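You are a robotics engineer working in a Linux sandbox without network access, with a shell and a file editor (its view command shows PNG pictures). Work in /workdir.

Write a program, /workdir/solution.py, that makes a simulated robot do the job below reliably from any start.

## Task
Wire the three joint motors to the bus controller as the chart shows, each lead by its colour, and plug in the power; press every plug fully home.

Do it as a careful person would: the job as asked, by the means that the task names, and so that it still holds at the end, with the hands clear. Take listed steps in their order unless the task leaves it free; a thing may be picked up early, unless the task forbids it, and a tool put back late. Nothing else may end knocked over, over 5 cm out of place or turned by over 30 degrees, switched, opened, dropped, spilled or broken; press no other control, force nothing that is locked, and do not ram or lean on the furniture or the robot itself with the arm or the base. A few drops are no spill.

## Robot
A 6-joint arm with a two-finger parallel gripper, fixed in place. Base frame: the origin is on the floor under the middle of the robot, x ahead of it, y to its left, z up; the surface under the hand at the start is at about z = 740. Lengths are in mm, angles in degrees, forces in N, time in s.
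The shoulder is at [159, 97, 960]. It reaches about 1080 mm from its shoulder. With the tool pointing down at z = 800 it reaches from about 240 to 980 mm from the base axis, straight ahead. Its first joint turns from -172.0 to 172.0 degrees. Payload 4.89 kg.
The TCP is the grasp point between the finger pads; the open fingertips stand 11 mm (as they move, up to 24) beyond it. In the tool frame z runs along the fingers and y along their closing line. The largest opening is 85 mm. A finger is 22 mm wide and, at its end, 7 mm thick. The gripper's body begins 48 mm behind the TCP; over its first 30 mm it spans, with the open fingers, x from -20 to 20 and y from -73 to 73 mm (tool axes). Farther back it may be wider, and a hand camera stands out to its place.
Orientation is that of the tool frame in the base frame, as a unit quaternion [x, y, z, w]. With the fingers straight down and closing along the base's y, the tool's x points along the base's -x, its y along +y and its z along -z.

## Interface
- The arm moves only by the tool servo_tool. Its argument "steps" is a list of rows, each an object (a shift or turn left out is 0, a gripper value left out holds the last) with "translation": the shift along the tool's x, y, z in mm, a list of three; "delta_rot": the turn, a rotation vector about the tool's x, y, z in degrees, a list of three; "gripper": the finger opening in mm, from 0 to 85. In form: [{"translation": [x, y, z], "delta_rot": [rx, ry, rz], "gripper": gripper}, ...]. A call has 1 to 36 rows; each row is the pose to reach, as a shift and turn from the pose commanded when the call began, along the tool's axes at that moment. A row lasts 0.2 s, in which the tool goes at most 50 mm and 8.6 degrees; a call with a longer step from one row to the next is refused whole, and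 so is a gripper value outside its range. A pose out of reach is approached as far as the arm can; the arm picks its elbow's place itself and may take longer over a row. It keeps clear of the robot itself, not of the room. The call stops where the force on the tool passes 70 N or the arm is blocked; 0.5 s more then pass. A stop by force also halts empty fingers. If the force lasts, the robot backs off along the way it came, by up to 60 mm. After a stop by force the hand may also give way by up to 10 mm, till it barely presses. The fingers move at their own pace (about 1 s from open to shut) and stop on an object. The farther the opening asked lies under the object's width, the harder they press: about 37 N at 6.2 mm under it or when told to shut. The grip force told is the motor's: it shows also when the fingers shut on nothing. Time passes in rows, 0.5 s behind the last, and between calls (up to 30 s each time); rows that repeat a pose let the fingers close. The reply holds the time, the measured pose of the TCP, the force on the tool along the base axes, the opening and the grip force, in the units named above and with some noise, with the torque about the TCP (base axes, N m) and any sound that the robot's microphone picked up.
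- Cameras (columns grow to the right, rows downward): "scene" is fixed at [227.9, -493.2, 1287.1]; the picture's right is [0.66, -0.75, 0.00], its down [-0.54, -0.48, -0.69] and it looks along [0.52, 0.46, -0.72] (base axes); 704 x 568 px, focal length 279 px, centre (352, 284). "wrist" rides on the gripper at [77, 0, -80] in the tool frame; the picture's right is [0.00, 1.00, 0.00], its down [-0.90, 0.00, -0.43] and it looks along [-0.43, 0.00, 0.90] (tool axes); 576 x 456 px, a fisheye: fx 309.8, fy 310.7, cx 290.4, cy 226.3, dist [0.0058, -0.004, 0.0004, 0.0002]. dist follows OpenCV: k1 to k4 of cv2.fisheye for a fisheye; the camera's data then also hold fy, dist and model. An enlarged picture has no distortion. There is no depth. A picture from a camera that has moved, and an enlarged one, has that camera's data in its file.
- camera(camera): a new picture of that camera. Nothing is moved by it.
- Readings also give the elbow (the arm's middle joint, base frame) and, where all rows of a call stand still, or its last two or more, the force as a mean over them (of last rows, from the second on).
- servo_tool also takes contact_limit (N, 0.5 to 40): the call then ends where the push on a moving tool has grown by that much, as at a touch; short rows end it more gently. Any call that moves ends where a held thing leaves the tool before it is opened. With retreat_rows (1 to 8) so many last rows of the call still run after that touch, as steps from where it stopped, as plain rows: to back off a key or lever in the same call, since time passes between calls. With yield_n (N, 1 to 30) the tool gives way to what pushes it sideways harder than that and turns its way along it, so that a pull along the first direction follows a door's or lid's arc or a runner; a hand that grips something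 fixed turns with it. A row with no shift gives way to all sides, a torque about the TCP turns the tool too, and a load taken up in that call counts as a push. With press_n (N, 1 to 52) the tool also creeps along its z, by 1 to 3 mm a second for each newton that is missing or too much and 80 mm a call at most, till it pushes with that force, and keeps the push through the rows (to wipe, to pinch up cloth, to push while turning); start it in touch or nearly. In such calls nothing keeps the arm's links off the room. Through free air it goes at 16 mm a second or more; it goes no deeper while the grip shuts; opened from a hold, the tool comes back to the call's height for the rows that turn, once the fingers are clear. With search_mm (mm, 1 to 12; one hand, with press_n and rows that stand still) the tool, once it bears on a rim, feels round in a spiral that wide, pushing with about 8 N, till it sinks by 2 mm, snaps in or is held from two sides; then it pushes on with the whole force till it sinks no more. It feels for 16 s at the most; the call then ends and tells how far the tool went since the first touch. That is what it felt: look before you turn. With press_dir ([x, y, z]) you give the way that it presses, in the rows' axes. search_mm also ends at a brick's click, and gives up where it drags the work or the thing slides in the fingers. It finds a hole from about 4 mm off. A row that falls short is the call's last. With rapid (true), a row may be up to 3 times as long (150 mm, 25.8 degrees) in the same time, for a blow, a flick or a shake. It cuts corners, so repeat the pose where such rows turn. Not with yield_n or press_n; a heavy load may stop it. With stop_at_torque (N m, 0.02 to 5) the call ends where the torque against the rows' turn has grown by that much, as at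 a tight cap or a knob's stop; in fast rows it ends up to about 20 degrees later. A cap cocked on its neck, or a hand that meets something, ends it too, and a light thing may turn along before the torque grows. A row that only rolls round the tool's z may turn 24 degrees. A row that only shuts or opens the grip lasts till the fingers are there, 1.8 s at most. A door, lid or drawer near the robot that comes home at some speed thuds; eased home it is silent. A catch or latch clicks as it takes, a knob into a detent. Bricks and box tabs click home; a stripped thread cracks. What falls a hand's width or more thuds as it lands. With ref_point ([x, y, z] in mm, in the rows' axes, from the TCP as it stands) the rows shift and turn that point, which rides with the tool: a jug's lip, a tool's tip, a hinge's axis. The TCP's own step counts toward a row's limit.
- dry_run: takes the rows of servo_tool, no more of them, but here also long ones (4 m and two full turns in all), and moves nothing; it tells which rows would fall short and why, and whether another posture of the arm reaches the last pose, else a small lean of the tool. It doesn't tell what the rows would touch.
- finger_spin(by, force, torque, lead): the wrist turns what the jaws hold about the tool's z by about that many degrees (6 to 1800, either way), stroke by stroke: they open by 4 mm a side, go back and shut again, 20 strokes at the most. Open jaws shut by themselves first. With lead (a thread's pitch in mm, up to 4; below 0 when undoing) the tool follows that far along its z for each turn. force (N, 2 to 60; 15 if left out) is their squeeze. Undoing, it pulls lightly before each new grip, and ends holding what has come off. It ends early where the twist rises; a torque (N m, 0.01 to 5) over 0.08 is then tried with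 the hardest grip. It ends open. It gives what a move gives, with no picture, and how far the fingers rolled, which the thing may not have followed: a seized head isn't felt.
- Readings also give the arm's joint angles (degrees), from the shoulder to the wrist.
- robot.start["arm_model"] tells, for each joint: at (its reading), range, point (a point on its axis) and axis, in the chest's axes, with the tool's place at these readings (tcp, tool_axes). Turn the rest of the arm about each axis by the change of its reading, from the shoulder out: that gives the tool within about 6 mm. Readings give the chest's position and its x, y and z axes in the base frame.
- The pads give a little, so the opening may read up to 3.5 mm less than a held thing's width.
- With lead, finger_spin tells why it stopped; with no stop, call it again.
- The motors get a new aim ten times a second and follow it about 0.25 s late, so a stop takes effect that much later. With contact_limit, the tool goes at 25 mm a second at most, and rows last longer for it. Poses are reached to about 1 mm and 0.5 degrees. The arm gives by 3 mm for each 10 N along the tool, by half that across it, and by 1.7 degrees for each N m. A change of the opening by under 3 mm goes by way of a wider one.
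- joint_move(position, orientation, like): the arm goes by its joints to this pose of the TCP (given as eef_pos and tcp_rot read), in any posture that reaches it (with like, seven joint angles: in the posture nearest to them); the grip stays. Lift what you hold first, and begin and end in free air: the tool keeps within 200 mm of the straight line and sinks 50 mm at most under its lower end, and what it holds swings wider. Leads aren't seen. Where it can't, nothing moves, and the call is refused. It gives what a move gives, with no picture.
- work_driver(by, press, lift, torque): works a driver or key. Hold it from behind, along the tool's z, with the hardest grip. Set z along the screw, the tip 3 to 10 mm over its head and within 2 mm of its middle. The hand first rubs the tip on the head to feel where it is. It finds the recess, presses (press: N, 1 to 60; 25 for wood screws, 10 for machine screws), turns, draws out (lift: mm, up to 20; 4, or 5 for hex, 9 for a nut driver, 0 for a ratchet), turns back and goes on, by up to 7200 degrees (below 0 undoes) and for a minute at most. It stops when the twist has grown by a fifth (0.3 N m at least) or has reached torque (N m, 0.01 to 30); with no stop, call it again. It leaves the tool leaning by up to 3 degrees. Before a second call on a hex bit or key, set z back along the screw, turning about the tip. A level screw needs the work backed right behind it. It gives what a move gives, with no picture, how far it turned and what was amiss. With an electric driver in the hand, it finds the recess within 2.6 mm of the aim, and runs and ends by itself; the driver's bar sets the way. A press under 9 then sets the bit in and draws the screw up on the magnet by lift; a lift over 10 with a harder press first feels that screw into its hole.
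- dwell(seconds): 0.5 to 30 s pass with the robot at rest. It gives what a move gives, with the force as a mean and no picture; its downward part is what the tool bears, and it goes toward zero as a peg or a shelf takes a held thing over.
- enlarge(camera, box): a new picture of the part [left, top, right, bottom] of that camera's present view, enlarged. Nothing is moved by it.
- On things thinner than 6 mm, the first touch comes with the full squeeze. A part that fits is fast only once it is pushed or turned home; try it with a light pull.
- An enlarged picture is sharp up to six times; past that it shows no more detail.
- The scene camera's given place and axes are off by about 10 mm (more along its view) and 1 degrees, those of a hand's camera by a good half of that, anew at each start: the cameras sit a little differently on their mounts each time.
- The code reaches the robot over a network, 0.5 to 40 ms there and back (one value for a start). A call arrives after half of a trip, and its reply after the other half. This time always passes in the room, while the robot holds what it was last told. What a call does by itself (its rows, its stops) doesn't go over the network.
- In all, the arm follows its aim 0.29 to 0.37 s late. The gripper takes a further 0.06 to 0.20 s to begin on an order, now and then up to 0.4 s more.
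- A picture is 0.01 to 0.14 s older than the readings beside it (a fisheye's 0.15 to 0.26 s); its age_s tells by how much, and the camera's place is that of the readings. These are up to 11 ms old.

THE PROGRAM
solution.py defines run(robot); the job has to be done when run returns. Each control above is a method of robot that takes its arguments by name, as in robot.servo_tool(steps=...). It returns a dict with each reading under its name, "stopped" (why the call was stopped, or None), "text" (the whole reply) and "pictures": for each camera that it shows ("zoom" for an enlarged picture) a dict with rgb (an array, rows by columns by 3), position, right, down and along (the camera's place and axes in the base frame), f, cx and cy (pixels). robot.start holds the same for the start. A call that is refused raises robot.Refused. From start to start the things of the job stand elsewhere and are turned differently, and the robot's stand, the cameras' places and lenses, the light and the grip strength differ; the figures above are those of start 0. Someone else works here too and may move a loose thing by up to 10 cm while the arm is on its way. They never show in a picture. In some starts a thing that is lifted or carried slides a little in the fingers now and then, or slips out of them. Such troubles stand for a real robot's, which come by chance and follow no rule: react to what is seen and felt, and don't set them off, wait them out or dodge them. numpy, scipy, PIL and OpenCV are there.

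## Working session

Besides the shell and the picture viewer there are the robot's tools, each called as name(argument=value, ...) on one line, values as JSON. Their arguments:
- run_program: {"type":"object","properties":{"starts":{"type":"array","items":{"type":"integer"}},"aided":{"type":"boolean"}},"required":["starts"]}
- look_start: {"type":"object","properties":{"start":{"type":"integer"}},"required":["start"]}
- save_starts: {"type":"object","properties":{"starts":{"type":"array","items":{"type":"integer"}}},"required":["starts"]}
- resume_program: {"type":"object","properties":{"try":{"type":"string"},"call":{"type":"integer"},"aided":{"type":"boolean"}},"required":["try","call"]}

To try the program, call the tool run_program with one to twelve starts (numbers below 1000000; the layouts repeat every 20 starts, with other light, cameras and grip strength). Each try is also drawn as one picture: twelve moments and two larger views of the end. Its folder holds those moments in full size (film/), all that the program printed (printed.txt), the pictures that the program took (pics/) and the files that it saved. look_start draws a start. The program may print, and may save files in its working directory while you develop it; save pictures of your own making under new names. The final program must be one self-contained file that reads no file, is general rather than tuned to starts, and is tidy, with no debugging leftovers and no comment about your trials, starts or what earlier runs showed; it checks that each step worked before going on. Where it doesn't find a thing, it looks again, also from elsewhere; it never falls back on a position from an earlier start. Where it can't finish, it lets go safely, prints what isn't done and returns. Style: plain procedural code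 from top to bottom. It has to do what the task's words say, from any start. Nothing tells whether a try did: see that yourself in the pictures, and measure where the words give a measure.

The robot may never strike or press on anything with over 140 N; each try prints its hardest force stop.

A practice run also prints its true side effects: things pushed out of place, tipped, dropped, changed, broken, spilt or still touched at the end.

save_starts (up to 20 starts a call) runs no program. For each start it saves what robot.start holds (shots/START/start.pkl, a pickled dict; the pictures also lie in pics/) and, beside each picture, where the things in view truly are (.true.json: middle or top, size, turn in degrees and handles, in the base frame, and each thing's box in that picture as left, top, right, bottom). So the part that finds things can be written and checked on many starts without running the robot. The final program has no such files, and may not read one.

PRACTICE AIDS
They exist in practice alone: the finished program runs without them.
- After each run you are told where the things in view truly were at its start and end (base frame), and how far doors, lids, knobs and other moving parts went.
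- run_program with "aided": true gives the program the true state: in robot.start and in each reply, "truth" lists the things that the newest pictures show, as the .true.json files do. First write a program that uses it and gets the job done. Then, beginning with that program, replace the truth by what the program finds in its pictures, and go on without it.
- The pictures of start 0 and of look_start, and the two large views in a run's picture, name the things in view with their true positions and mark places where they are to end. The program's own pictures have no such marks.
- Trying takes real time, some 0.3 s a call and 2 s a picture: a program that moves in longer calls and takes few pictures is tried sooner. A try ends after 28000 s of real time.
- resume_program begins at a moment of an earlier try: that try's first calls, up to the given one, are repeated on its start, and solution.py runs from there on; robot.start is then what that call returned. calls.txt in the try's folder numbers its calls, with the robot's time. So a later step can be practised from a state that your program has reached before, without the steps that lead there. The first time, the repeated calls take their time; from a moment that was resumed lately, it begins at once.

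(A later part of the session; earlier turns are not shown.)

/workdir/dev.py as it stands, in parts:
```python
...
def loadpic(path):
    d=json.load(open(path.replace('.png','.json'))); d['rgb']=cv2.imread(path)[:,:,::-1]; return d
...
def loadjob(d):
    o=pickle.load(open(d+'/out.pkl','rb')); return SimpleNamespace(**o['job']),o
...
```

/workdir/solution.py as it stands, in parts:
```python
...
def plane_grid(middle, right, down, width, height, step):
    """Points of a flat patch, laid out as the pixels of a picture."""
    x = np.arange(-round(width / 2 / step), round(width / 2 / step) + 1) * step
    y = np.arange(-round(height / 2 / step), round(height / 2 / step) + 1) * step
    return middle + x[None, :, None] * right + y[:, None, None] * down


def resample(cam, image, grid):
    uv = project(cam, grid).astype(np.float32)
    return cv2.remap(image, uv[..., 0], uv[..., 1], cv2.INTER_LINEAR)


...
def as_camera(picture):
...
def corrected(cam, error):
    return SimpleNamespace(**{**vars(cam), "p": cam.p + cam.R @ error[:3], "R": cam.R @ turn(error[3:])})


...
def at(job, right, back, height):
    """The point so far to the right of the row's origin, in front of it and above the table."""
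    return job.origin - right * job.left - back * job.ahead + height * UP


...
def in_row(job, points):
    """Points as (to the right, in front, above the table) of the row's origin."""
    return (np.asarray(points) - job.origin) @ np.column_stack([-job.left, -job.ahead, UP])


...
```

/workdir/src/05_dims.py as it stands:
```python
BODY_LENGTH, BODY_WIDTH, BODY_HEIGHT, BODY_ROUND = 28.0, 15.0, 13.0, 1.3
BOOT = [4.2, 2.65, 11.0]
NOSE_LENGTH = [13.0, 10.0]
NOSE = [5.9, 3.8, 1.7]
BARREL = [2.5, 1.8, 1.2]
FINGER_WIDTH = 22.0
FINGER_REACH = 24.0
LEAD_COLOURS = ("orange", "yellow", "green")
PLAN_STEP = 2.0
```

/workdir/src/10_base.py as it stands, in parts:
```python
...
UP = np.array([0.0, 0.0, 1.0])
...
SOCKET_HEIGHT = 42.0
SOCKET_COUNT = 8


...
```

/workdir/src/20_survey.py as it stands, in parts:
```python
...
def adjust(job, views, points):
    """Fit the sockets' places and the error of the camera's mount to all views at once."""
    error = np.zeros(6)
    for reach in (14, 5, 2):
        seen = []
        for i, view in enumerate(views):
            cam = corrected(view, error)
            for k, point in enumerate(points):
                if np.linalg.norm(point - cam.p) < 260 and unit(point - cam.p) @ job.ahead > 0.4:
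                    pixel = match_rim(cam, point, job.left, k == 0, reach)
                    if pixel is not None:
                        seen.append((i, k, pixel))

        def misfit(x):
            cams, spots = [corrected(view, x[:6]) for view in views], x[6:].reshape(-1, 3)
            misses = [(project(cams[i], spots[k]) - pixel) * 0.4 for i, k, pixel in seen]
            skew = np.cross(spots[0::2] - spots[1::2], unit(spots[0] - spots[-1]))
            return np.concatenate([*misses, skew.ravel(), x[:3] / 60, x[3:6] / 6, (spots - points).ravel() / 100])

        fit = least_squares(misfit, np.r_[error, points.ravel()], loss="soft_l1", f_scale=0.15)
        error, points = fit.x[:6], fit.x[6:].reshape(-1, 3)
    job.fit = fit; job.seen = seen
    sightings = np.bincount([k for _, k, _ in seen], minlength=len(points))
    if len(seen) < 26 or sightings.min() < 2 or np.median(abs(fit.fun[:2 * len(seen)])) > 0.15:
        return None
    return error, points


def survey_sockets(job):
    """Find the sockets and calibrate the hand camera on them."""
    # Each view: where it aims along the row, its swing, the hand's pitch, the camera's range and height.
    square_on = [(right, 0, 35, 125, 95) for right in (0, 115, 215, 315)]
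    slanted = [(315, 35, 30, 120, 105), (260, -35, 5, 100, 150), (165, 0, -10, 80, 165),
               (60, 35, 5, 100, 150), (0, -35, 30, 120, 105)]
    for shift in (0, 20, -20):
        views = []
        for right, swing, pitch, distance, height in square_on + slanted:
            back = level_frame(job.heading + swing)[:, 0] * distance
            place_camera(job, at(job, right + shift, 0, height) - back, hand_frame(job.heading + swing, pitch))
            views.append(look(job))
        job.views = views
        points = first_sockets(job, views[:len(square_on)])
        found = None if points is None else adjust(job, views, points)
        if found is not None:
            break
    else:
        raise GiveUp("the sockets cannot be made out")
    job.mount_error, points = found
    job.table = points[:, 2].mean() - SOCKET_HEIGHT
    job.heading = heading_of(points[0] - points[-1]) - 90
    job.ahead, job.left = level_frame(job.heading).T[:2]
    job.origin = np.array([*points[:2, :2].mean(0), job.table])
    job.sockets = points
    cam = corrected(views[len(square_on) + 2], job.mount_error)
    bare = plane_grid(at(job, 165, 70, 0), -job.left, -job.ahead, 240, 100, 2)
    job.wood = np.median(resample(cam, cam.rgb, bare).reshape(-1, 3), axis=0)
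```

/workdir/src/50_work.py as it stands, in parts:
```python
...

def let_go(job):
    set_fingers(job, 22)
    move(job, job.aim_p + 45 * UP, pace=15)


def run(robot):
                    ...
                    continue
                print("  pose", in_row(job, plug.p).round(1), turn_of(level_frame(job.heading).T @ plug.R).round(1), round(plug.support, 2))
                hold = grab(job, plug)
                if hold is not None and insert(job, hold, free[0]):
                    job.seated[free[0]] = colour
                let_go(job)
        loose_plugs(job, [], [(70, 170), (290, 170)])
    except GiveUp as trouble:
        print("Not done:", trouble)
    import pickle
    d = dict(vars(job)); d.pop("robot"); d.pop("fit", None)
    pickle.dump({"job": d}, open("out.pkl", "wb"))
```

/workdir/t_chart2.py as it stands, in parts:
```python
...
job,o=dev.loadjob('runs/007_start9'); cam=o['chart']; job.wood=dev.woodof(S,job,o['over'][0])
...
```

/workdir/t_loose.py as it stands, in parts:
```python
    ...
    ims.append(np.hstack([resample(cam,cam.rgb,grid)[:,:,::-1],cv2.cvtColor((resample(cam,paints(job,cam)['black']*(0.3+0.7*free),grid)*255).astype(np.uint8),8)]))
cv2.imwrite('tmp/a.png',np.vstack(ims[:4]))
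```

run_program(starts=[2,6,18])

```text
start 2: the program ran to its end; ended at 510 s after 344 calls; force stops 0; side effects: none; picture: runs/010_start2/film.png
truly, at the start (base frame, mm): orange lead middle [517.0, -287.0, 743.0]; orange plug middle [596.0, -345.0, 746.0], turned -153.0 degrees; orange plug middle [518.0, -385.0, 746.0], turned -153.0 degrees; yellow lead middle [406.0, -382.0, 743.0]; yellow plug middle [483.0, -442.0, 746.0], turned -155.0 degrees; yellow plug middle [404.0, -480.0, 746.0], turned -155.0 degrees; green lead middle [298.0, -598.0, 743.0]; green plug middle [395.0, -609.0, 746.0], turned -123.0 degrees; green plug middle [347.0, -683.0, 746.0], turned -123.0 degrees; power lead middle [652.0, -271.0, 749.0]; black plug middle [666.0, -342.0, 746.0], turned -141.0 degrees
truly, at the end (base frame, mm): orange lead middle [539.0, -395.0, 754.0]; orange plug middle [641.0, -416.0, 782.0], turned -135.0 degrees; orange plug middle [525.0, -513.0, 746.0], turned -165.0 degrees; yellow lead middle [480.0, -459.0, 769.0]; yellow plug middle [587.0, -470.0, 782.0], turned -135.0 degrees; yellow plug middle [491.0, -566.0, 782.0], turned -135.0 degrees; green lead middle [447.0, -497.0, 772.0]; green plug middle [562.0, -495.0, 782.0], turned -135.0 degrees; green plug middle [446.0, -611.0, 782.0], turned -135.0 degrees; power lead middle [642.0, -304.0, 760.0]; black plug middle [670.0, -385.0, 782.0], turned -135.0 degrees; wiring chart middle [748.0, -652.0, 873.0], turned -140.0 degrees
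[-2.6  0.2 -5. ] 14.7 []
green [(array([331.,  50.,   6.]), 10, 1.06), (array([419.,  38.,   6.]), 10, 0.83)]
  pose [331.7  50.8   5.6] [-1.8 -0.6 11.9] 0.97
  down [-0.1  0.6 -1.5] None
  gap 14.5
  hold [ 1.37  1.04 -2.11] [-1.  -3.  -0.3] 0.76
   before [-15.3  -0.3  -0.9] [0.6 0.6 0.1] 14.5 []
   pushed [-2.2  0.2 -1. ] [-10.1   0.1   0.2] 14.5 []
   more [-1.8  0.5 -1.1] [-11.2  -2.4   2.3] 14.5 []
   more [ 1.   0.2 -0.9] [-11.2   0.5  -0.3] 14.5 ['heard: snap']
   more [ 2.   0.6 -1.3] [-11.6   0.3  -0.2] 14.5 []
   more [ 2.1  0.6 -1.3] [-15.7   0.5   1.2] 14.5 []
   more [ 2.6  0.7 -1.7] [-17.9  -0.9   1.2] 14.5 []
   more [ 3.8  0.2 -2.7] [-19.9  -2.3   0.5] 14.5 []
   more [ 5.7  0.5 -3.1] [-21.4  -1.7  -0.3] 14.5 []
   more [ 6.   0.4 -3.1] [-23.2   0.4  -2.5] 14.5 []
  hold [-4.49  0.16  2.37] [0.  0.5 1.1] 0.76
   relaxed [ 5.6  0.4 -3.4] [-2.8  0.4 -6.3] 14.5 []
green [(array([309.,  98.,   6.]), -60, 1.08)]
  pose [306.7  97.6   6.6] [ -0.    0.3 -56.8] 0.93
  down [ 0.7 -0.7 -0.8] None
  gap 14.7
  hold [ 2.35  1.19 -2.18] [-0.1 -1.7 -0.4] 0.65
   before [-15.8   0.3  -0.1] [-0.1  0.8  0.6] 15.1 []
   pushed [-1.2  0.2 -0.9] [-10.5   0.3  -1.8] 15.1 []
   more [ 0.3  0.1 -0.8] [-8.9  0.1 -2.4] 14.8 []
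   more [ 1.7 -0.5 -1. ] [-10.2   2.3   0.4] 14.8 ['heard: snap']
   more [ 1.8 -0.3 -0.9] [-12.6   0.5   0.7] 14.8 []
   more [ 2.1 -0.3 -0.8] [-19.5  -0.2  -0.6] 14.8 []
   more [ 2.8 -0.1 -1.1] [-20.9   0.4  -1.2] 14.8 []
   more [ 4.2 -0.2 -1.8] [-21.4   1.3   0.1] 14.8 []
   more [ 5.  -0.3 -1.7] [-21.9   0.4   0.3] 14.8 []
   more [ 6.4 -0.1 -2.1] [-22.2   1.1   1.9] 14.8 []
  hold [-3.92 -0.14 -1.19] [ -0.  -13.9   0.2] 0.68
   relaxed [ 6.  -0.1 -2.3] [-3.2  0.2 -3.4] 14.8 []
black [(array([-47.,  48.,   6.]), -10, 0.92)]
  pose [-48.9  45.9   5.8] [ 2.1 -0.1 -5.6] 0.67
  down [ 0.4 -0.7  0.4] None
  gap 14.8
  hold [ 0.8   0.72 -1.39] [ 0.  -3.8 -0.6] 0.41
   before [-12.7  -0.7  -0.6] [ 0.2 -0.2 -0.6] 14.8 []
   pushed [-2.6 -0.1 -0.6] [-9.8  0.4  1.8] 14.8 []
   more [-0.9 -0.1 -0.8] [-8.6 -1.  -0.9] 14.8 []
   more [ 1.1 -0.2 -0.8] [-8.   0.2 -0.5] 14.8 ['heard: snap']
   more [ 1.7 -0.1 -0.7] [-12.9  -1.6   0.8] 14.8 []
   more [ 1.7 -0.1 -0.7] [-15.2   0.4  -0.5] 14.8 []
   more [ 1.9  0.  -0.8] [-20.9  -0.1   0.6] 14.8 []
   more [ 3.2  0.  -1.2] [-21.4  -1.6   0.4] 15.0 []
   more [ 4.4 -0.1 -1.5] [-22.2   0.2  -0.4] 14.7 []
  hold [-2.17  0.15  0.15] [-0.  -3.5  0.1] 0.43
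   relaxed [ 4.1 -0.1 -1.7] [-2.   0.9 -7.5] 14.7 []

start 6: the program ran to its end; ended at 623 s after 365 calls; force stops 0; side effects: none; picture: runs/010_start6/film.png
truly, at the start (base frame, mm): orange lead middle [484.0, -268.0, 743.0]; orange plug middle [573.0, -310.0, 746.0], turned -142.0 degrees; orange plug middle [504.0, -364.0, 746.0], turned -142.0 degrees; yellow lead middle [358.0, -344.0, 743.0]; yellow plug middle [443.0, -394.0, 746.0], turned -147.0 degrees; yellow plug middle [369.0, -442.0, 746.0], turned -147.0 degrees; green lead middle [285.0, -524.0, 743.0]; green plug middle [383.0, -531.0, 746.0], turned -120.0 degrees; green plug middle [338.0, -607.0, 746.0], turned -120.0 degrees; power lead middle [615.0, -242.0, 749.0]; black plug middle [634.0, -314.0, 746.0], turned -135.0 degrees
truly, at the end (base frame, mm): orange lead middle [508.0, -383.0, 773.0]; orange plug middle [605.0, -381.0, 782.0], turned -134.0 degrees; orange plug middle [481.0, -503.0, 782.0], turned -139.0 degrees; yellow lead middle [448.0, -425.0, 762.0]; yellow plug middle [552.0, -434.0, 782.0], turned -135.0 degrees; yellow plug middle [456.0, -531.0, 782.0], turned -135.0 degrees; green lead middle [412.0, -461.0, 777.0]; green plug middle [526.0, -460.0, 783.0], turned -135.0 degrees; green plug middle [411.0, -576.0, 782.0], turned -135.0 degrees; power lead middle [609.0, -263.0, 754.0]; black plug middle [631.0, -346.0, 778.0], turned -135.0 degrees; wiring chart middle [664.0, -707.0, 873.0], turned -140.0 degrees
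 more [ 1.8  0.  -0.4] [-19.2  -1.6   3.1] 14.8 []
   more [ 1.9 -0.1 -0.3] [-21.5  -0.4   4.1] 14.8 []
   more [ 1.9 -0.1 -0.3] [-26.2  -0.6   5. ] 14.8 []
  hold [ 0.18  0.   -0.37] [ 0.1 -0.4 -0.4] 0.49
   relaxed [ 1.6 -0.1 -0.6] [-6.3 -0.2  0.5] 14.8 []
green [(array([287.,  66.,   6.]), 10, 1.05), (array([371.,  42.,   6.]), 10, 1.04)]
  pose [285.5  64.9   6. ] [ 1.5 -0.3 14.8] 0.94
  down [-0.4 -0.5  0.1] None
  gap 14.7
  hold [ 1.68 -0.01 -1.6 ] [-0.  -1.2  0.2] 0.61
   before [-15.6   0.1   0. ] [ 0.5  0.2 -0.1] 14.7 []
   pushed [-2.3  0.4 -1. ] [-9.6  0.2 -0.6] 14.7 []
   more [ 0.1  0.3 -1. ] [-9.5  0.  -0.5] 14.7 []
   more [ 0.9  0.1 -1. ] [-8.8  0.1 -0.6] 14.7 ['heard: snap']
   more [ 2.   0.1 -1.1] [-9.9  0.   0.4] 14.7 []
   more [ 2.2  0.1 -1. ] [-15.1  -0.5   1.2] 14.7 []
   more [ 2.3  0.2 -0.9] [-19.7  -1.    2.3] 14.7 []
   more [ 2.3  0.1 -1. ] [-22.7   0.7   5. ] 14.7 []
  hold [-1.56  0.75  2.08] [0.  4.9 1.6] 0.68
   relaxed [ 2.   0.1 -1.2] [-2.4  0.7 -1.5] 14.7 []
green [(array([301.,  72.,   6.]), -50, 1.05)]
  pose [299.6  72.1   7.2] [ -0.    0.3 -46.3] 0.95
  down [ 0.5 -0.1 -0.6] None
  gap 14.8
  hold [ 1.9  -0.44 -2.12] [ 0.2 -2.1 -0.1] 0.61
   before [-15.3  -0.4  -0.6] [ 0.1  0.7 -0.4] 14.8 []
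   pushed [-2.1 -0.1 -0.7] [-9.8  0.   0.2] 14.8 []
   more [-0.3  0.1 -0.8] [-7.9 -1.4  0.2] 14.8 []
   more [ 1.3  0.3 -0.9] [-8.5 -1.8 -0.3] 14.8 ['heard: snap']
   more [ 1.9  0.4 -0.9] [-10.9  -1.4   0. ] 14.8 []
   more [ 2.1  0.3 -0.8] [-16.1  -0.2   1.1] 14.8 []
   more [ 2.2  0.2 -0.8] [-21.6   0.2   3.6] 14.8 []
   more [ 2.3  0.3 -0.7] [-25.8  -0.4   4.5] 14.8 []
  hold [ 0.07 -0.16 -0.24] [2.2 1.  0.1] 0.59
   relaxed [ 1.9  0.2 -1.1] [-2.1  0.8 -1.3] 14.8 []
black [(array([-45.,  40.,   6.]), 0, 0.92)]
  pose [-45.9  38.5   6.6] [-0.2  0.9 -0.6] 0.69
  down [0.5 0.2 0.4] None
  gap 15.0
  hold [-8.75  0.29 11.76] [-0.  10.7  0. ] 0.4
   before [-19.2   0.4   4.7] [0.2 2.5 2.6] 15.0 ["stopped in row 2: the force on the tool changed by as much as was asked; the commanded pose now lies on the row's line, as far along as the tool got"]
   pushed [-15.3   0.4   4.8] [0.4 1.3 2.9] 15.0 ["stopped in row 9: the force on the tool changed by as much as was asked; the commanded pose now lies on the row's line, as far along as the tool got"]
black [(array([ 89., 274.,   6.]), -70, 0.78)]
black [(array([257., 278.,   6.]), -80, 0.77)]
black [(array([ 93., 276.,   6.]), -80, 0.78)]
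black [(array([ 99., 278.,   6.]), -80, 0.77)]

start 18: the program ran to its end; ended at 548 s after 335 calls; force stops 0; side effects: none; picture: runs/010_start18/film.png
truly, at the start (base frame, mm): orange lead middle [606.0, -374.0, 743.0]; orange plug middle [671.0, -447.0, 746.0], turned -165.0 degrees; orange plug middle [586.0, -470.0, 746.0], turned -165.0 degrees; yellow lead middle [476.0, -457.0, 743.0]; yellow plug middle [548.0, -523.0, 746.0], turned -159.0 degrees; yellow plug middle [466.0, -554.0, 746.0], turned -159.0 degrees; green lead middle [370.0, -672.0, 743.0]; green plug middle [468.0, -683.0, 746.0], turned -123.0 degrees; green plug middle [420.0, -757.0, 746.0], turned -123.0 degrees; power lead middle [718.0, -331.0, 749.0]; black plug middle [708.0, -397.0, 746.0], turned -141.0 degrees
truly, at the end (base frame, mm): orange lead middle [622.0, -499.0, 780.0]; orange plug middle [712.0, -487.0, 782.0], turned -135.0 degrees; orange plug middle [587.0, -609.0, 782.0], turned -139.0 degrees; yellow lead middle [551.0, -529.0, 771.0]; yellow plug middle [658.0, -541.0, 782.0], turned -135.0 degrees; yellow plug middle [562.0, -637.0, 782.0], turned -135.0 degrees; green lead middle [517.0, -567.0, 775.0]; green plug middle [632.0, -566.0, 783.0], turned -135.0 degrees; green plug middle [516.0, -682.0, 783.0], turned -135.0 degrees; power lead middle [714.0, -373.0, 761.0]; black plug middle [740.0, -456.0, 782.0], turned -135.0 degrees
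[ 1.3 -0.6 -0.9] None
  gap 14.9
  hold [ 1.36  0.51 -2.35] [-0.5 -4.   0.1] 0.81
   before [-15.8  -0.3  -0.3] [0.4 1.1 0.7] 14.9 []
   pushed [-1.5 -0.3 -1. ] [-10.8   0.3   0.2] 14.9 []
   more [-0.5 -0.  -1.1] [-11.3  -1.1   0. ] 14.9 []
   more [ 1.2 -0.2 -1.3] [-10.4   0.6   0.5] 14.9 ['heard: snap']
   more [ 2.2 -0.2 -1.4] [-10.8  -0.8   0.6] 14.9 []
   more [ 2.4 -0.2 -1.3] [-17.7   0.1   1.9] 14.9 []
   more [ 2.6 -0.3 -1.2] [-20.8   0.8   0.8] 14.9 []
   more [ 2.7 -0.2 -1.2] [-24.2   0.6   1.4] 14.9 []
  hold [ 0.61  0.42 -1.97] [-0.  -6.5  0. ] 0.7
   relaxed [ 2.2 -0.2 -1.4] [-1.7 -0.8 -2.7] 14.9 []
green [(array([307.,  84.,   6.]), -50, 1.09)]
  pose [307.1  83.5   6.9] [ -0.3   0.5 -52.5] 0.97
  down [1.  0.7 0.5] None
  gap 15.1
  hold [ 2.58  1.01 -2.8 ] [-0.1 -2.3 -0.4] 0.69
   before [-15.7  -0.4  -0.5] [-0.1  0.1 -0.5] 15.1 []
   pushed [-2.2  0.1 -1.4] [-9.7  1.7  0.4] 15.1 []
   more [-0.5 -0.2 -1.6] [-10.4   1.9  -0. ] 15.1 []
   more [ 1.3  0.1 -1.5] [-9.   1.1 -1.8] 15.1 ['heard: snap']
   more [ 1.8  0.1 -1.4] [-10.1  -0.2  -2.4] 15.1 []
   more [ 2.   0.1 -1.3] [-17.3   1.7   0.4] 15.1 []
   more [ 2.2 -0.  -1.2] [-21.3   2.5  -0.6] 14.8 []
   more [ 2.3  0.1 -1.2] [-26.3   0.1   1.6] 14.8 []
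  hold [ 1.46 -0.03 -1.75] [-0.2 -4.6  0. ] 0.68
   relaxed [ 1.8  0.1 -1.5] [-3.8 -0.3 -3.8] 14.8 []
black [(array([-39.,  80.,   6.]), -10, 0.94)]
  pose [-40.4  78.6   6.5] [-2.2  0.3 -6.6] 0.59
  down [-1.6  1.  -1.2] None
  gap 14.8
  hold [ 1.04 -0.94 -0.27] [-5.   3.2 -5.8] 0.42
   before [-12.6   1.1  -0.1] [0.4 0.2 0.5] 14.8 []
   pushed [-8.2  0.2 -0.5] [-2.4 -1.  -0.6] 14.8 ["stopped in row 9: the force on the tool changed by as much as was asked; the commanded pose now lies on the row's line, as far along as the tool got"]
black [(array([-51.,  44.,   6.]), 30, 0.99)]
  pose [-52.4  43.4   6.1] [-2.8 -1.  30.4] 0.59
  down [ 1.5 -0.5  0.6] None
  gap 14.7
  hold [ 0.81  0.91 -0.56] [-0.1  2.1 -0.5] 0.48
   before [-11.6   0.9   0.5] [ 0.6 -0.8  0. ] 14.7 []
   pushed [-1.7  0.1 -0.7] [-8.6 -0.6 -2.2] 14.7 []
   more [ 0.3  0.  -0.7] [-8.1 -1.4 -1.9] 14.7 ['heard: snap']
   more [ 1.2  0.  -0.7] [-9.3 -1.3 -2. ] 14.7 []
   more [ 1.4  0.  -0.6] [-11.5  -1.4  -3.4] 14.7 []
   more [ 1.5  0.1 -0.5] [-15.8  -0.9  -2.6] 14.7 []
   more [ 1.5  0.1 -0.5] [-19.7  -1.4  -0.6] 14.7 []
   more [ 1.6  0.1 -0.5] [-26.6  -1.3   1.1] 14.7 []
  hold [ 0.33  0.17 -0.2 ] [-3.5 -4.7  0. ] 0.42
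   relaxed [ 1.1  0.  -0.8] [ 1.3  0.1 -8.1] 14.7 []
```

```bash
cd /workdir && for s in 2 18; do echo == $s; head -48 runs/010_start$s/printed.txt | cut -c1-150; done
```

```text
== 2
mount [-2.7  1.3  1.2  0.1  0.8  0.3] table 739.98 [129. 102.  68.]
chart {'orange': [1, 4], 'yellow': [2, 5], 'green': [3, 6]}
chart {'orange': [1, 4], 'yellow': [2, 5], 'green': [3, 6]}
{'orange': [1, 4], 'yellow': [2, 5], 'green': [3, 6]}
orange [(array([ 87., 122.,   6.]), -20, 1.09), (array([ 3., 96.,  6.]), -20, 1.06)]
  pose [ 1.9 95.2  6.8] [ -0.1   0.2 -18.2] 1.0
  down [0.  0.2 0.6] None
  gap 15.4
  hold [ 1.67  0.87 -2.04] [ 0.  -1.9 -0.1] 0.76
   before [-15.   -1.2   1.1] [ 0.2 -0.5 -0.3] 15.4 []
   pushed [-0.3  0.2 -0.9] [-8.5  0.9  0.7] 15.4 []
   more [ 0.6  0.1 -0.7] [-8.6 -0.1  0.9] 15.4 ['heard: snap']
   more [ 1.7  0.1 -1. ] [-8.7  0.2  1.1] 14.9 []
   more [ 1.9  0.2 -1. ] [-10.9  -2.2   2.1] 14.9 []
   more [ 2.1  0.2 -0.9] [-16.9  -1.3   3.3] 14.9 []
   more [ 2.7  0.2 -1.7] [-19.1  -0.3   3. ] 14.9 []
   more [ 2.9  0.3 -1.7] [-19.9  -0.5   1.9] 14.9 []
   more [ 5.1  0.4 -2.5] [-21.7  -1.    3.7] 14.9 []
   more [ 6.   0.1 -2.6] [-21.7   0.7   2.4] 14.9 []
  hold [-3.92 -0.16  0.34] [ 0.1 -2.9 -0.7] 0.67
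   relaxed [ 5.5  0.1 -2.8] [-3.3  0.5 -4.7] 14.9 []
orange [(array([125., 104.,   6.]), -40, 1.04)]
  pose [124.4 104.8   5.8] [  0.7  -0.5 -44.3] 1.0
  down [-0.6  1.1  9.8] stopped in row 4: the force on the tool changed by as much as was asked; the commanded pose now lies on the row's line, as far
  gap 0.0
orange [(array([125., 104.,   6.]), -40, 1.05)]
  pose [125.5 105.4   6.7] [  0.9  -0.4 -43.3] 0.99
  down [-0.4  0.3 10. ] stopped in row 4: the force on the tool changed by as much as was asked; the commanded pose now lies on the row's line, as far
  gap 0.1
orange [(array([125., 104.,   6.]), -40, 1.05)]
  pose [125.3 104.9   6.6] [  0.6  -0.1 -43.5] 1.0
  down [-0.2  0.8  7.8] stopped in row 4: the force on the tool changed by as much as was asked; the commanded pose now lies on the row's line, as far
  gap 14.9
  hold [ 1.93  0.96 -2.02] [ 0.  -3.6 -0.1] 0.61
   before [-15.8  -0.2   0.4] [-0.1  0.1 -0.5] 14.9 []
   pushed [-6.9  0.4  0.7] [-1.   0.  -0.4] 0.1 ['stopped in row 8: the held thing left the tool; the commanded pose is now the measured one']
   more [-5.8  0.7  0.5] [-0.2 -0.2 -0.4] 0.1 []
   more [-3.8  0.   0.6] [ 0.2  0.1 -0. ] 0.1 []
   more [-2.4  0.8  0.6] [-0.2  0.1  0.1] 0.1 []
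   more [-1.2  0.2  0.9] [ 0.1 -0.1  0.2] 0.1 []
   more [ 0.5 -0.3  0.7] [0.3 0.3 0.1] 0.1 []
   more [1.7 0.2 0.6] [ 0.1 -0.   0.2] 0.1 []
   more [ 2.7 -0.1  0.8] [ 0.3 -0.   0.1] 0.1 []
   more [4.1 0.3 0.9] [-0.3  0.   0. ] 0.1 []
  hold [0. 0. 0.] [0. 0. 0.] 0.0
   relaxed [4.3 1.5 0.9] [-0.8 -0.3  0.3] 0.1 []
yellow [(array([233., 136.,   6.]), -20, 1.1), (array([153., 108.,   6.]), -20, 1.07)]
  pose [153.1 107.7   6.6] [  0.6   0.1 -21.5] 0.99
== 18
mount [-2.7 -2.7 -1.   0.2  0.1 -0.3] table 740.08 [120.  93.  59.]
chart {'orange': [1, 4], 'yellow': [2, 5], 'green': [3, 6]}
chart {'orange': [1, 4], 'yellow': [2, 5], 'green': [3, 6]}
{'orange': [1, 4], 'yellow': [2, 5], 'green': [3, 6]}
orange [(array([ 97., 116.,   6.]), -30, 1.03), (array([23., 72.,  6.]), -30, 0.81)]
  pose [20.6 69.6  5.9] [ -1.8   0.9 -29.8] 0.79
  down [-10.7 -35.8   1.5] None
  gap 0.0
orange [(array([ 97., 116.,   6.]), -30, 1.08), (array([21., 72.,  6.]), -30, 1.01)]
  pose [20.9 70.   6.8] [  0.1   0.2 -30.1] 1.0
  down [ -5.3 -17.    9.9] stopped in row 5: the force on the tool changed by as much as was asked; the commanded pose now lies on the row's line, as 
  gap 0.0
orange [(array([ 97., 114.,   6.]), -30, 1.08), (array([25., 72.,  6.]), -30, 1.05)]
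  pose [24.8 71.5  6.6] [ -0.3   0.7 -30.7] 1.0
  down [-0.8 -3.1 -2.9] None
  gap 14.9
  hold [ 2.06  0.84 -1.96] [ 0.  -2.2 -0.1] 0.45
   before [-16.3  -0.8  -1.2] [0.1 0.3 0. ] 14.7 []
   pushed [-2.6 -0.1 -0.6] [-9.1  1.1  0. ] 14.7 []
   more [-0.5  0.5 -0.6] [-8.8 -1.  -0.6] 14.7 []
   more [ 0.9  0.1 -0.9] [-9.  -0.8 -0.1] 14.7 ['heard: snap']
   more [ 1.6  0.4 -1. ] [-11.4   0.4   0.3] 14.7 []
   more [ 1.8  0.3 -0.9] [-18.2   1.3   2.8] 14.7 []
   more [ 1.9  0.4 -0.9] [-22.3  -1.3   5.4] 14.7 []
  hold [  7.47   0.1  -12.71] [ 0.3  9.  -0.1] 0.38
   relaxed [ 1.6  0.4 -1.2] [-1.7 -0.3 -2.5] 14.7 []
orange [(array([ 97., 114.,   6.]), -30, 1.06)]
  pose [ 98.2 113.2   6.9] [  0.1   0.2 -33.4] 1.0
  down [ 0.7  0.9 -1.5] None
  gap 14.9
  hold [ 2.47  0.94 -2.41] [-0.  -1.9 -0.2] 0.56
   before [-15.5   0.3   0.2] [ 0.3 -0.8 -1. ] 14.7 []
   pushed [-2.7  0.1 -1. ] [-8.3  0.  -2.6] 14.7 []
   more [ 0.1 -0.1 -1.2] [-8.5  0.7 -2.1] 14.7 []
   more [ 1.6  0.  -1.3] [-8.1  1.8 -2.2] 14.7 ['heard: snap']
   more [ 1.9 -0.1 -1.3] [-12.5   4.    0.4] 14.7 []
   more [ 2.1 -0.1 -1.2] [-18.8   2.9   0.9] 14.7 []
   more [ 2.1 -0.1 -1.1] [-22.    2.1   1.7] 14.7 []
  hold [ 1.72 -1.04 -3.08] [ -0.  -29.2  -4. ] 0.53
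   relaxed [ 1.9  0.  -1.4] [-3.7  1.7 -0.9] 14.7 []
yellow [(array([241., 140.,   6.]), -20, 1.1), (array([163., 104.,   6.]), -30, 0.97)]
  pose [161.2 103.8   6.8] [ -0.1   0.1 -24. ] 0.84
  down [ 0.2 -1.   0.3] None
  gap 14.8
  hold [ 1.12  1.27 -1.74] [-0.  -1.5 -0.1] 0.51
   before [-15.8  -0.6   0.2] [-0.6 -4.2 -0.2] 14.8 []
   pushed [-2.5  0.4 -0.3] [-13.4  -1.4   0.6] 14.8 []
   more [ 0.   0.1 -0.6] [-11.8  -1.8   2.1] 14.8 ['heard: snap']
```

View /workdir/runs/010_start18/film.png

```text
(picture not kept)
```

```bash
cd /workdir && ls runs/010_start18 runs/010_start18/pics | head -30; sed -n 28,62p runs/010_start18/calls.txt | cut -c1-260
```

```text
runs/010_start18:
calls.txt
film
film.png
out.pkl
pics
printed.txt
solution.py

runs/010_start18/pics:
000_scene.json
000_scene.png
000_wrist.json
000_wrist.png
002_wrist.json
002_wrist.png
005_wrist.json
005_wrist.png
007_wrist.json
007_wrist.png
010_wrist.json
010_wrist.png
012_wrist.json
012_wrist.png
014_wrist.json
014_wrist.png
017_wrist.json
017_wrist.png
019_wrist.json
019_wrist.png
28 49.2 s camera
29 53.8 s servo_tool
30 53.8 s camera
31 58.6 s servo_tool
32 58.6 s enlarge
33 60.5 s servo_tool
34 60.5 s enlarge
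35 62.6 s servo_tool
36 62.6 s enlarge
37 70.5 s servo_tool
38 72.6 s servo_tool
39 73.7 s servo_tool
40 77.6 s servo_tool
41 80.1 s servo_tool
42 81.4 s servo_tool
43 82.7 s servo_tool
44 84.4 s servo_tool
45 86.9 s servo_tool
46 86.9 s camera
47 91.4 s servo_tool
48 91.4 s camera
49 96.1 s servo_tool
50 96.1 s enlarge
51 98.0 s servo_tool
52 98.0 s enlarge
53 100.1 s servo_tool
54 100.1 s enlarge
55 102.5 s servo_tool
56 104.7 s servo_tool
57 105.8 s servo_tool
58 107.7 s servo_tool
59 109.2 s servo_tool
60 110.9 s servo_tool
61 112.2 s servo_tool
62 113.9 s servo_tool
```

```bash
cd /workdir && cat > src/90_dev.py <<'E'


# ======== development wrapper (not part of the final program)
_real_run = run
_trace = []
_log = []


class _Spy:
    def __init__(self, robot):
        self._r, self.start, self.Refused, self.n = robot, robot.start, robot.Refused, 0

    def __getattr__(self, name):
        f = getattr(self._r, name)

        def call(**kw):
            import inspect as I
            self.n += 1
            r = f(**kw)
            st = I.stack()
            who = ">".join(s.function for s in st[1:5][::-1])
            if "eef_pos" in r and name != "camera":
                job = _jobs[0]
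                extra = [l for l in r["text"].split("\n") if l.startswith(("heard", "stopped")) or "short" in l or "reach" in l]
                opts = {k: v for k, v in kw.items() if k != "steps"}
                want = job.aim_p + job.aim_R @ np.array(kw["steps"][-1]["translation"]) if "steps" in kw else job.aim_p
                fr = (lambda v: in_row(job, v)) if hasattr(job, "sockets") else (lambda v: np.array(v))
                F = np.array(r.get("mean force", r["wrist_force"]))
                if hasattr(job, "sockets"):
                    F = F @ np.column_stack([-job.left, -job.ahead, UP])
                _trace.append(f"{self.n} {r['clock']:.1f} {who} n={len(kw.get('steps', []))} {opts} aim{fr(want).round(1)} at{fr(r['eef_pos']).round(1)} F{F.round(1)} gap {r['finger_gap']} {np.round(r['joint angles']).astype(int).tolist()} {extra}")
            else:
                _trace.append(f"{self.n} {who} {name}")
            if "truth" in r:
                _truths.append((self.n, r["truth"]))
            return r
        return call


_jobs = []
_truths = []
_begin = begin


def begin(robot):
    _jobs.append(_begin(robot))
    return _jobs[0]


def dbg(*a):
    _trace.append("# " + " ".join(str(np.round(x, 2)) if isinstance(x, (np.ndarray, float, np.floating)) else str(x) for x in a))


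def keep(*a):
    _log.append((len(_trace), *a))


def run(robot):
    import pickle, traceback
    try:
        _real_run(_Spy(robot))
    except Exception:
        print("CRASH", traceback.format_exc()[-1500:])
    open("trace.txt", "w").write("\n".join(_trace))
    d = dict(vars(_jobs[0])); d.pop("robot"); d.pop("fit", None)

    def slim(o, seen):
        if id(o) in seen: return
        seen.add(id(o))
        if isinstance(o, SimpleNamespace):
            for k in ("paint", "plan", "grid", "edges"): vars(o).pop(k, None)
            for v in vars(o).values(): slim(v, seen)
        elif isinstance(o, (list, tuple)):
            for v in o: slim(v, seen)
        elif isinstance(o, dict):
            for v in o.values(): slim(v, seen)
    slim([d, _log], set())
    pickle.dump({"job": d, "log": _log, "truth": _truths}, open("out.pkl", "wb"))
E
cat > mk.sh <<'E'
cd /workdir
cat src/10_base.py src/20_survey.py src/30_plugs.py src/35_chart.py src/4*.py src/5*.py src/6*.py 2>/dev/null > tmp/body.py
if [ "$1" = final ]; then grep -vE '^\s*(dbg|keep)\(' tmp/body.py > solution.py; else cat tmp/body.py src/90_dev.py > solution.py; fi
python3 -m py_compile solution.py
E
python3 - <<'E'
import re
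b=open('src/10_base.py').read()
d=open('src/05_dims.py').read()
b=b.replace("SOCKET_COUNT = 8\n","SOCKET_COUNT = 8\n"+d.lstrip('\n'))
open('src/10_base.py','w').write(b)
s=open('src/50_work.py').read()
s=s.replace('print("Not done','PRINT("Not done').replace('print(','dbg(').replace('PRINT(','print(')
s=re.sub(r'job\.log\.append\(\((.*)\)\)',r'keep(\1)',s)
s=s[:s.index('    import pickle')]
s=s.replace("                let_go(job)\n","                let_go(job)\n                if len(job.seated) >= 2: return\n")
open('src/50_work.py','w').write(s)
s=open('src/35_chart.py').read().replace('print(','dbg(')
open('src/35_chart.py','w').write(s)
s=open('src/20_survey.py').read().replace("    job.fit = fit; job.seen = seen\n","").replace("        job.views = views\n","        keep(\"survey\", views)\n")
open('src/20_survey.py','w').write(s)
E
rm src/05_dims.py; sh mk.sh
```

```text
(no output)
```

run_program(starts=[18], aided=true)

```text
start 18: the program ran to its end; ended at 219 s after 132 calls; force stops 0; side effects: none; picture: runs/011_start18/film.png
truly, at the start (base frame, mm): orange lead middle [606.0, -374.0, 743.0]; orange plug middle [671.0, -447.0, 746.0], turned -165.0 degrees; orange plug middle [586.0, -470.0, 746.0], turned -165.0 degrees; yellow lead middle [476.0, -457.0, 743.0]; yellow plug middle [548.0, -523.0, 746.0], turned -159.0 degrees; yellow plug middle [466.0, -554.0, 746.0], turned -159.0 degrees; green lead middle [370.0, -672.0, 743.0]; green plug middle [468.0, -683.0, 746.0], turned -123.0 degrees; green plug middle [420.0, -757.0, 746.0], turned -123.0 degrees; power lead middle [718.0, -331.0, 749.0]; black plug middle [708.0, -397.0, 746.0], turned -141.0 degrees
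truly, at the end (base frame, mm): orange lead middle [594.0, -494.0, 774.0]; orange plug middle [712.0, -487.0, 782.0], turned -135.0 degrees; orange plug middle [587.0, -611.0, 783.0], turned -135.0 degrees; yellow lead middle [476.0, -457.0, 743.0]; yellow plug middle [548.0, -523.0, 746.0], turned -159.0 degrees; yellow plug middle [466.0, -554.0, 746.0], turned -159.0 degrees; green lead middle [370.0, -672.0, 743.0]; green plug middle [468.0, -683.0, 746.0], turned -123.0 degrees; green plug middle [420.0, -757.0, 746.0], turned -123.0 degrees; power lead middle [718.0, -331.0, 749.0]; black plug middle [708.0, -397.0, 746.0], turned -141.0 degrees; wiring chart middle [879.0, -794.0, 873.0], turned -121.0 degrees
```

```bash
cd /workdir && sed -n 36,62p runs/011_start18/trace.txt | cut -c1-330
```

```text
31 61.5 inspect>place_camera>move>send n=13 {} aim[ 50.   -5.4 121.5] at[117.4  65.2 125.9] F[-0.1 -0.2  0.1] gap 84.8 [-54, 42, 0, 74, 117, 89, 6] []
32 run>run>inspect>look_closely enlarge
33 63.4 inspect>place_camera>move>send n=6 {} aim[-20.5  27.5 101.5] at[ 51.  104.3 104.1] F[-0.3 -0.  -0.2] gap 84.8 [-49, 39, 0, 83, 123, 89, 11] []
34 run>run>inspect>look_closely enlarge
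35 65.6 inspect>place_camera>move>send n=7 {} aim[ 82.9  65.1 101.5] at[156.2 132.1 103.3] F[ 0.2  0.  -0.2] gap 84.8 [-58, 35, 0, 90, 126, 89, 2] []
36 run>run>inspect>look_closely enlarge
#   pose [20.8 69.8  6.1] [ -1.6   0.9 -29.8] 0.88
37 67.5 run>grab>move>send n=3 {} aim[19.8 71.6 86.5] at[ 92.  144.2  88.7] F[ 1.3 -0.3  0.6] gap 22.8 [-53, 35, 0, 92, 129, 89, 17] []
38 69.6 run>grab>move>send n=3 {'contact_limit': 6} aim[19.8 71.6 50.5] at[ 92.6 142.1  52.8] F[-0.6 -0.9 -0.8] gap 22.8 [-53, 38, 0, 93, 133, 89, 17] []
39 70.7 grab>creep>move>send n=2 {'contact_limit': 6} aim[19.8 71.6 45.5] at[ 92.8 142.3  47.1] F[ 1.1 -0.1 -0.2] gap 22.8 [-53, 39, 0, 93, 134, 89, 17] []
40 74.6 grab>creep>move>send n=16 {'contact_limit': 6} aim[19.8 71.6 40.5] at[ 61.9 116.2  41.7] F[ 0.1 -0.1  1. ] gap 22.8 [-50, 43, 0, 87, 130, 90, 22] []
41 77.1 run>grab>move>send n=9 {'contact_limit': 5} aim[19.8 71.6 26.5] at[45.8 98.  27.9] F[-0.4 -0.1 -0.3] gap 22.8 [-48, 46, 0, 83, 130, 90, 24] []
#   down [-10.  -35.7   1.4] None
42 78.5 run>grab>set_fingers>send n=1 {} aim[19.8 71.6 26.5] at[45.8 98.  27.9] F[-0.1  0.   0.1] gap 0.1 [-48, 46, 0, 83, 130, 90, 24] []
#   gap 0.1
43 79.8 run>let_go>set_fingers>send n=1 {} aim[19.8 71.6 26.5] at[45.8 98.  27.9] F[-0.1 -0.   0.1] gap 22.2 [-48, 46, 0, 83, 130, 90, 24] []
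44 81.5 run>let_go>move>send n=5 {} aim[19.8 71.6 71.5] at[44.6 99.2 73.1] F[ 0.   0.4 -0.1] gap 22.2 [-48, 42, 0, 82, 125, 90, 25] []
45 84.0 loose_plugs>place_camera>move>send n=9 {} aim[ 67.7  99.4 202.1] at[ 93.8 124.9 204.4] F[0.1 0.2 0. ] gap 85.0 [-52, 33, 0, 75, 102, 91, -9] []
46 run>run>loose_plugs>look camera
47 88.8 loose_plugs>place_camera>move>send n=11 {} aim[287.7  99.4 202.1] at[313.6 119.1 202.9] F[ 0.3  0.2 -0.2] gap 85.0 [-69, 37, 0, 69, 101, 92, -26] []
48 run>run>loose_plugs>look camera
# orange [(array([ 97., 114.,   6.]), -30, 1.08), (array([23., 70.,  6.]), -30, 1.01)]
49 93.8 inspect>place_camera>move>send n=12 {} aim[6.070e+01 1.000e-01 1.215e+02] at[ 83.2  27.7 124.2] F[-0.2 -0.2 -0.2] gap 85.0 [-51, 47, 0, 64, 112, 90, 22] []
50 run>run>inspect>look_closely enlarge
51 95.8 inspect>place_camera>move>send n=6 {} aim[-14.4  20.2 101.5] at[  7.6  50.4 104.5] F[-0.2  0.  -0.3] gap 85.0 [-45, 47, 0, 68, 115, 90, 28] []
52 run>run>inspect>look_closely enlarge
53 97.9 inspect>place_camera>move>send n=7 {} aim[ 80.8  75.2 101.5] at[105.8 101.7  99.8] F[ 0.4  0.6 -0.2] gap 85.0 [-53, 39, 0, 83, 122, 90, 20] []
```

```bash
cd /workdir && sed -n 1,36p runs/011_start18/trace.txt | cut -c1-400 | grep -v camera$
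```

```text
1 4.4 find_row>place_camera>move>send n=25 {} aim[ 811.2 -528.2 1030.1] at[ 711.5 -514.8 1036.7] F[0.6 0.5 0.2] gap 84.8 [-47, 65, 0, 3, 61, 92, -19] ['out of reach, approached as far as the arm can: row 17 (row 17: joint 3 at its end (1 is at the shoulder); short by 15.0 mm and 1.0 degrees)']
3 6.9 find_row>place_camera>move>send n=8 {} aim[ 809.4 -551.5  910.1] at[ 714.1 -539.9  917.2] F[ 0.  -0.4 -0.4] gap 84.8 [-48, 62, 0, 28, 83, 90, -8] []
5 10.0 survey_sockets>place_camera>move>send n=11 {} aim[ 729.4 -470.   813.5] at[ 630.  -465.8  817.2] F[-0.3  0.  -0. ] gap 84.8 [-52, 41, 0, 105, 182, 82, -10] []
7 12.1 survey_sockets>place_camera>move>send n=7 {} aim[ 648.  -551.3  813.5] at[ 555.  -554.2  817.9] F[-0.3 -0.1  0. ] gap 84.8 [-63, 41, 0, 104, 179, 76, -19] []
9 14.3 survey_sockets>place_camera>move>send n=7 {} aim[ 577.3 -622.   813.5] at[ 489.4 -632.3  813.3] F[-0.  -0.2 -0. ] gap 84.8 [-72, 44, 0, 100, 175, 71, -26] []
11 16.4 survey_sockets>place_camera>move>send n=7 {} aim[ 506.6 -692.7  813.5] at[ 426.4 -708.5  814.5] F[ 0.1 -0.4 -0.1] gap 84.8 [-79, 46, 0, 92, 168, 68, -33] []
13 19.2 survey_sockets>place_camera>move>send n=10 {} aim[ 504.9 -702.   814.1] at[ 427.  -717.5  814.5] F[-0.1 -0.1 -0.4] gap 84.8 [-81, 49, 0, 78, 135, 60, -74] []
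15 23.3 survey_sockets>place_camera>move>send n=17 {} aim[ 554.1 -648.8  817. ] at[ 470.2 -659.7  817.1] F[0.1 0.  0.1] gap 84.8 [-68, 46, 0, 76, 128, 89, 7] []
17 26.1 survey_sockets>place_camera>move>send n=10 {} aim[ 611.2 -585.2  812.9] at[ 521.5 -591.8  814.2] F[0.3 0.2 0.1] gap 84.8 [-62, 49, 0, 66, 107, 92, -21] []
19 28.8 survey_sockets>place_camera>move>send n=10 {} aim[ 682.2 -521.2  817. ] at[ 586.8 -520.8  819.7] F[ 0.3 -0.1 -0.1] gap 84.8 [-57, 42, 0, 83, 129, 85, -52] []
21 33.0 survey_sockets>place_camera>move>send n=17 {} aim[ 738.4 -468.   814.1] at[ 637.7 -464.2  818. ] F[-0.   0.2  0.1] gap 84.8 [-45, 42, 0, 97, 167, 104, 27] []
# mount [-2.6 -2.4 -1.2  0.2  0.1 -0.3] table 740.27 [120.  92.  59.]
23 43.1 read_chart>place_camera>move>send n=12 {} aim[127.7 -40.7 281.1] at[195.3  29.1 282.3] F[-0.1 -0.1  0.2] gap 84.8 [-66, 31, 0, 100, 185, 68, -14] []
# chart {'orange': [1, 4], 'yellow': [2, 5], 'green': [3, 6]}
25 46.3 read_chart>place_camera>move>send n=6 {} aim[197.7 -40.7 281.1] at[262.8  22.3 283.3] F[-0.  -0.1  0.2] gap 84.8 [-71, 32, 0, 96, 182, 64, -18] []
# chart {'orange': [1, 4], 'yellow': [2, 5], 'green': [3, 6]}
# {'orange': [1, 4], 'yellow': [2, 5], 'green': [3, 6]}
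27 51.3 loose_plugs>place_camera>move>send n=15 {} aim[ 67.7  99.4 202.1] at[145.9 169.6 202.5] F[-0.  -0.   0.4] gap 84.8 [-57, 27, 0, 85, 108, 91, -17] []
29 56.3 loose_plugs>place_camera>move>send n=11 {} aim[287.7  99.4 202.1] at[364.3 149.4 199.9] F[0.  0.2 0.2] gap 84.8 [-74, 34, 0, 74, 104, 92, -34] []
# orange [(array([ 99., 114.,   6.]), -30, 1.03), (array([25., 70.,  6.]), -20, 0.76)]
31 61.5 inspect>place_camera>move>send n=13 {} aim[ 50.   -5.4 121.5] at[117.4  65.2 125.9] F[-0.1 -0.2  0.1] gap 84.8 [-54, 42, 0, 74, 117, 89, 6] []
```

```bash
cd /workdir && ls runs/010_start18/film | tail -5; ls runs/010_start18/pics | grep png | tail -42 | tr '\n' ' '; python3 - <<'E'
import solution as S, dev, numpy as np, cv2, glob
from solution import *
job,o=dev.loadjob('runs/010_start18')
ims=[]
for f in sorted(glob.glob('runs/010_start18/pics/*_wrist.png'))[-17:]:
    cam=corrected(as_camera(dev.loadpic(f)),job.mount_error)
    if in_row(job,cam.p)[0]<200: continue
    grid=plane_grid(at(job,170,60,42),-job.left,-job.ahead,330,160,0.4)
    im=resample(cam,cam.rgb,grid)[:,:,::-1].copy(); cv2.putText(im,f[-13:],(5,20),0,0.6,(255,255,255)); ims.append(im)
ims=ims[-6:]
cv2.imwrite('tmp/a.png',np.vstack([np.hstack(ims[i:i+2]) for i in (0,2,4)]))
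E
```

```text
07_243s.png
08_300s.png
09_373s.png
10_465s.png
11_548s.png
160_wrist.png 162_zoom.png 165_zoom.png 167_zoom.png 178_zoom.png 190_zoom.png 196_wrist.png 198_wrist.png 200_zoom.png 202_zoom.png 204_zoom.png 215_zoom.png 227_zoom.png 233_wrist.png 235_wrist.png 237_zoom.png 239_zoom.png 241_zoom.png 252_zoom.png 265_zoom.png 271_wrist.png 273_wrist.png 275_zoom.png 277_zoom.png 279_zoom.png 290_zoom.png 303_zoom.png 308_wrist.png 310_wrist.png 313_zoom.png 315_zoom.png 317_zoom.png 328_zoom.png 338_wrist.png 340_wrist.png 343_zoom.png 345_zoom.png 347_zoom.png 358_zoom.png 370_zoom.png 375_wrist.png 378_wrist.png 
```

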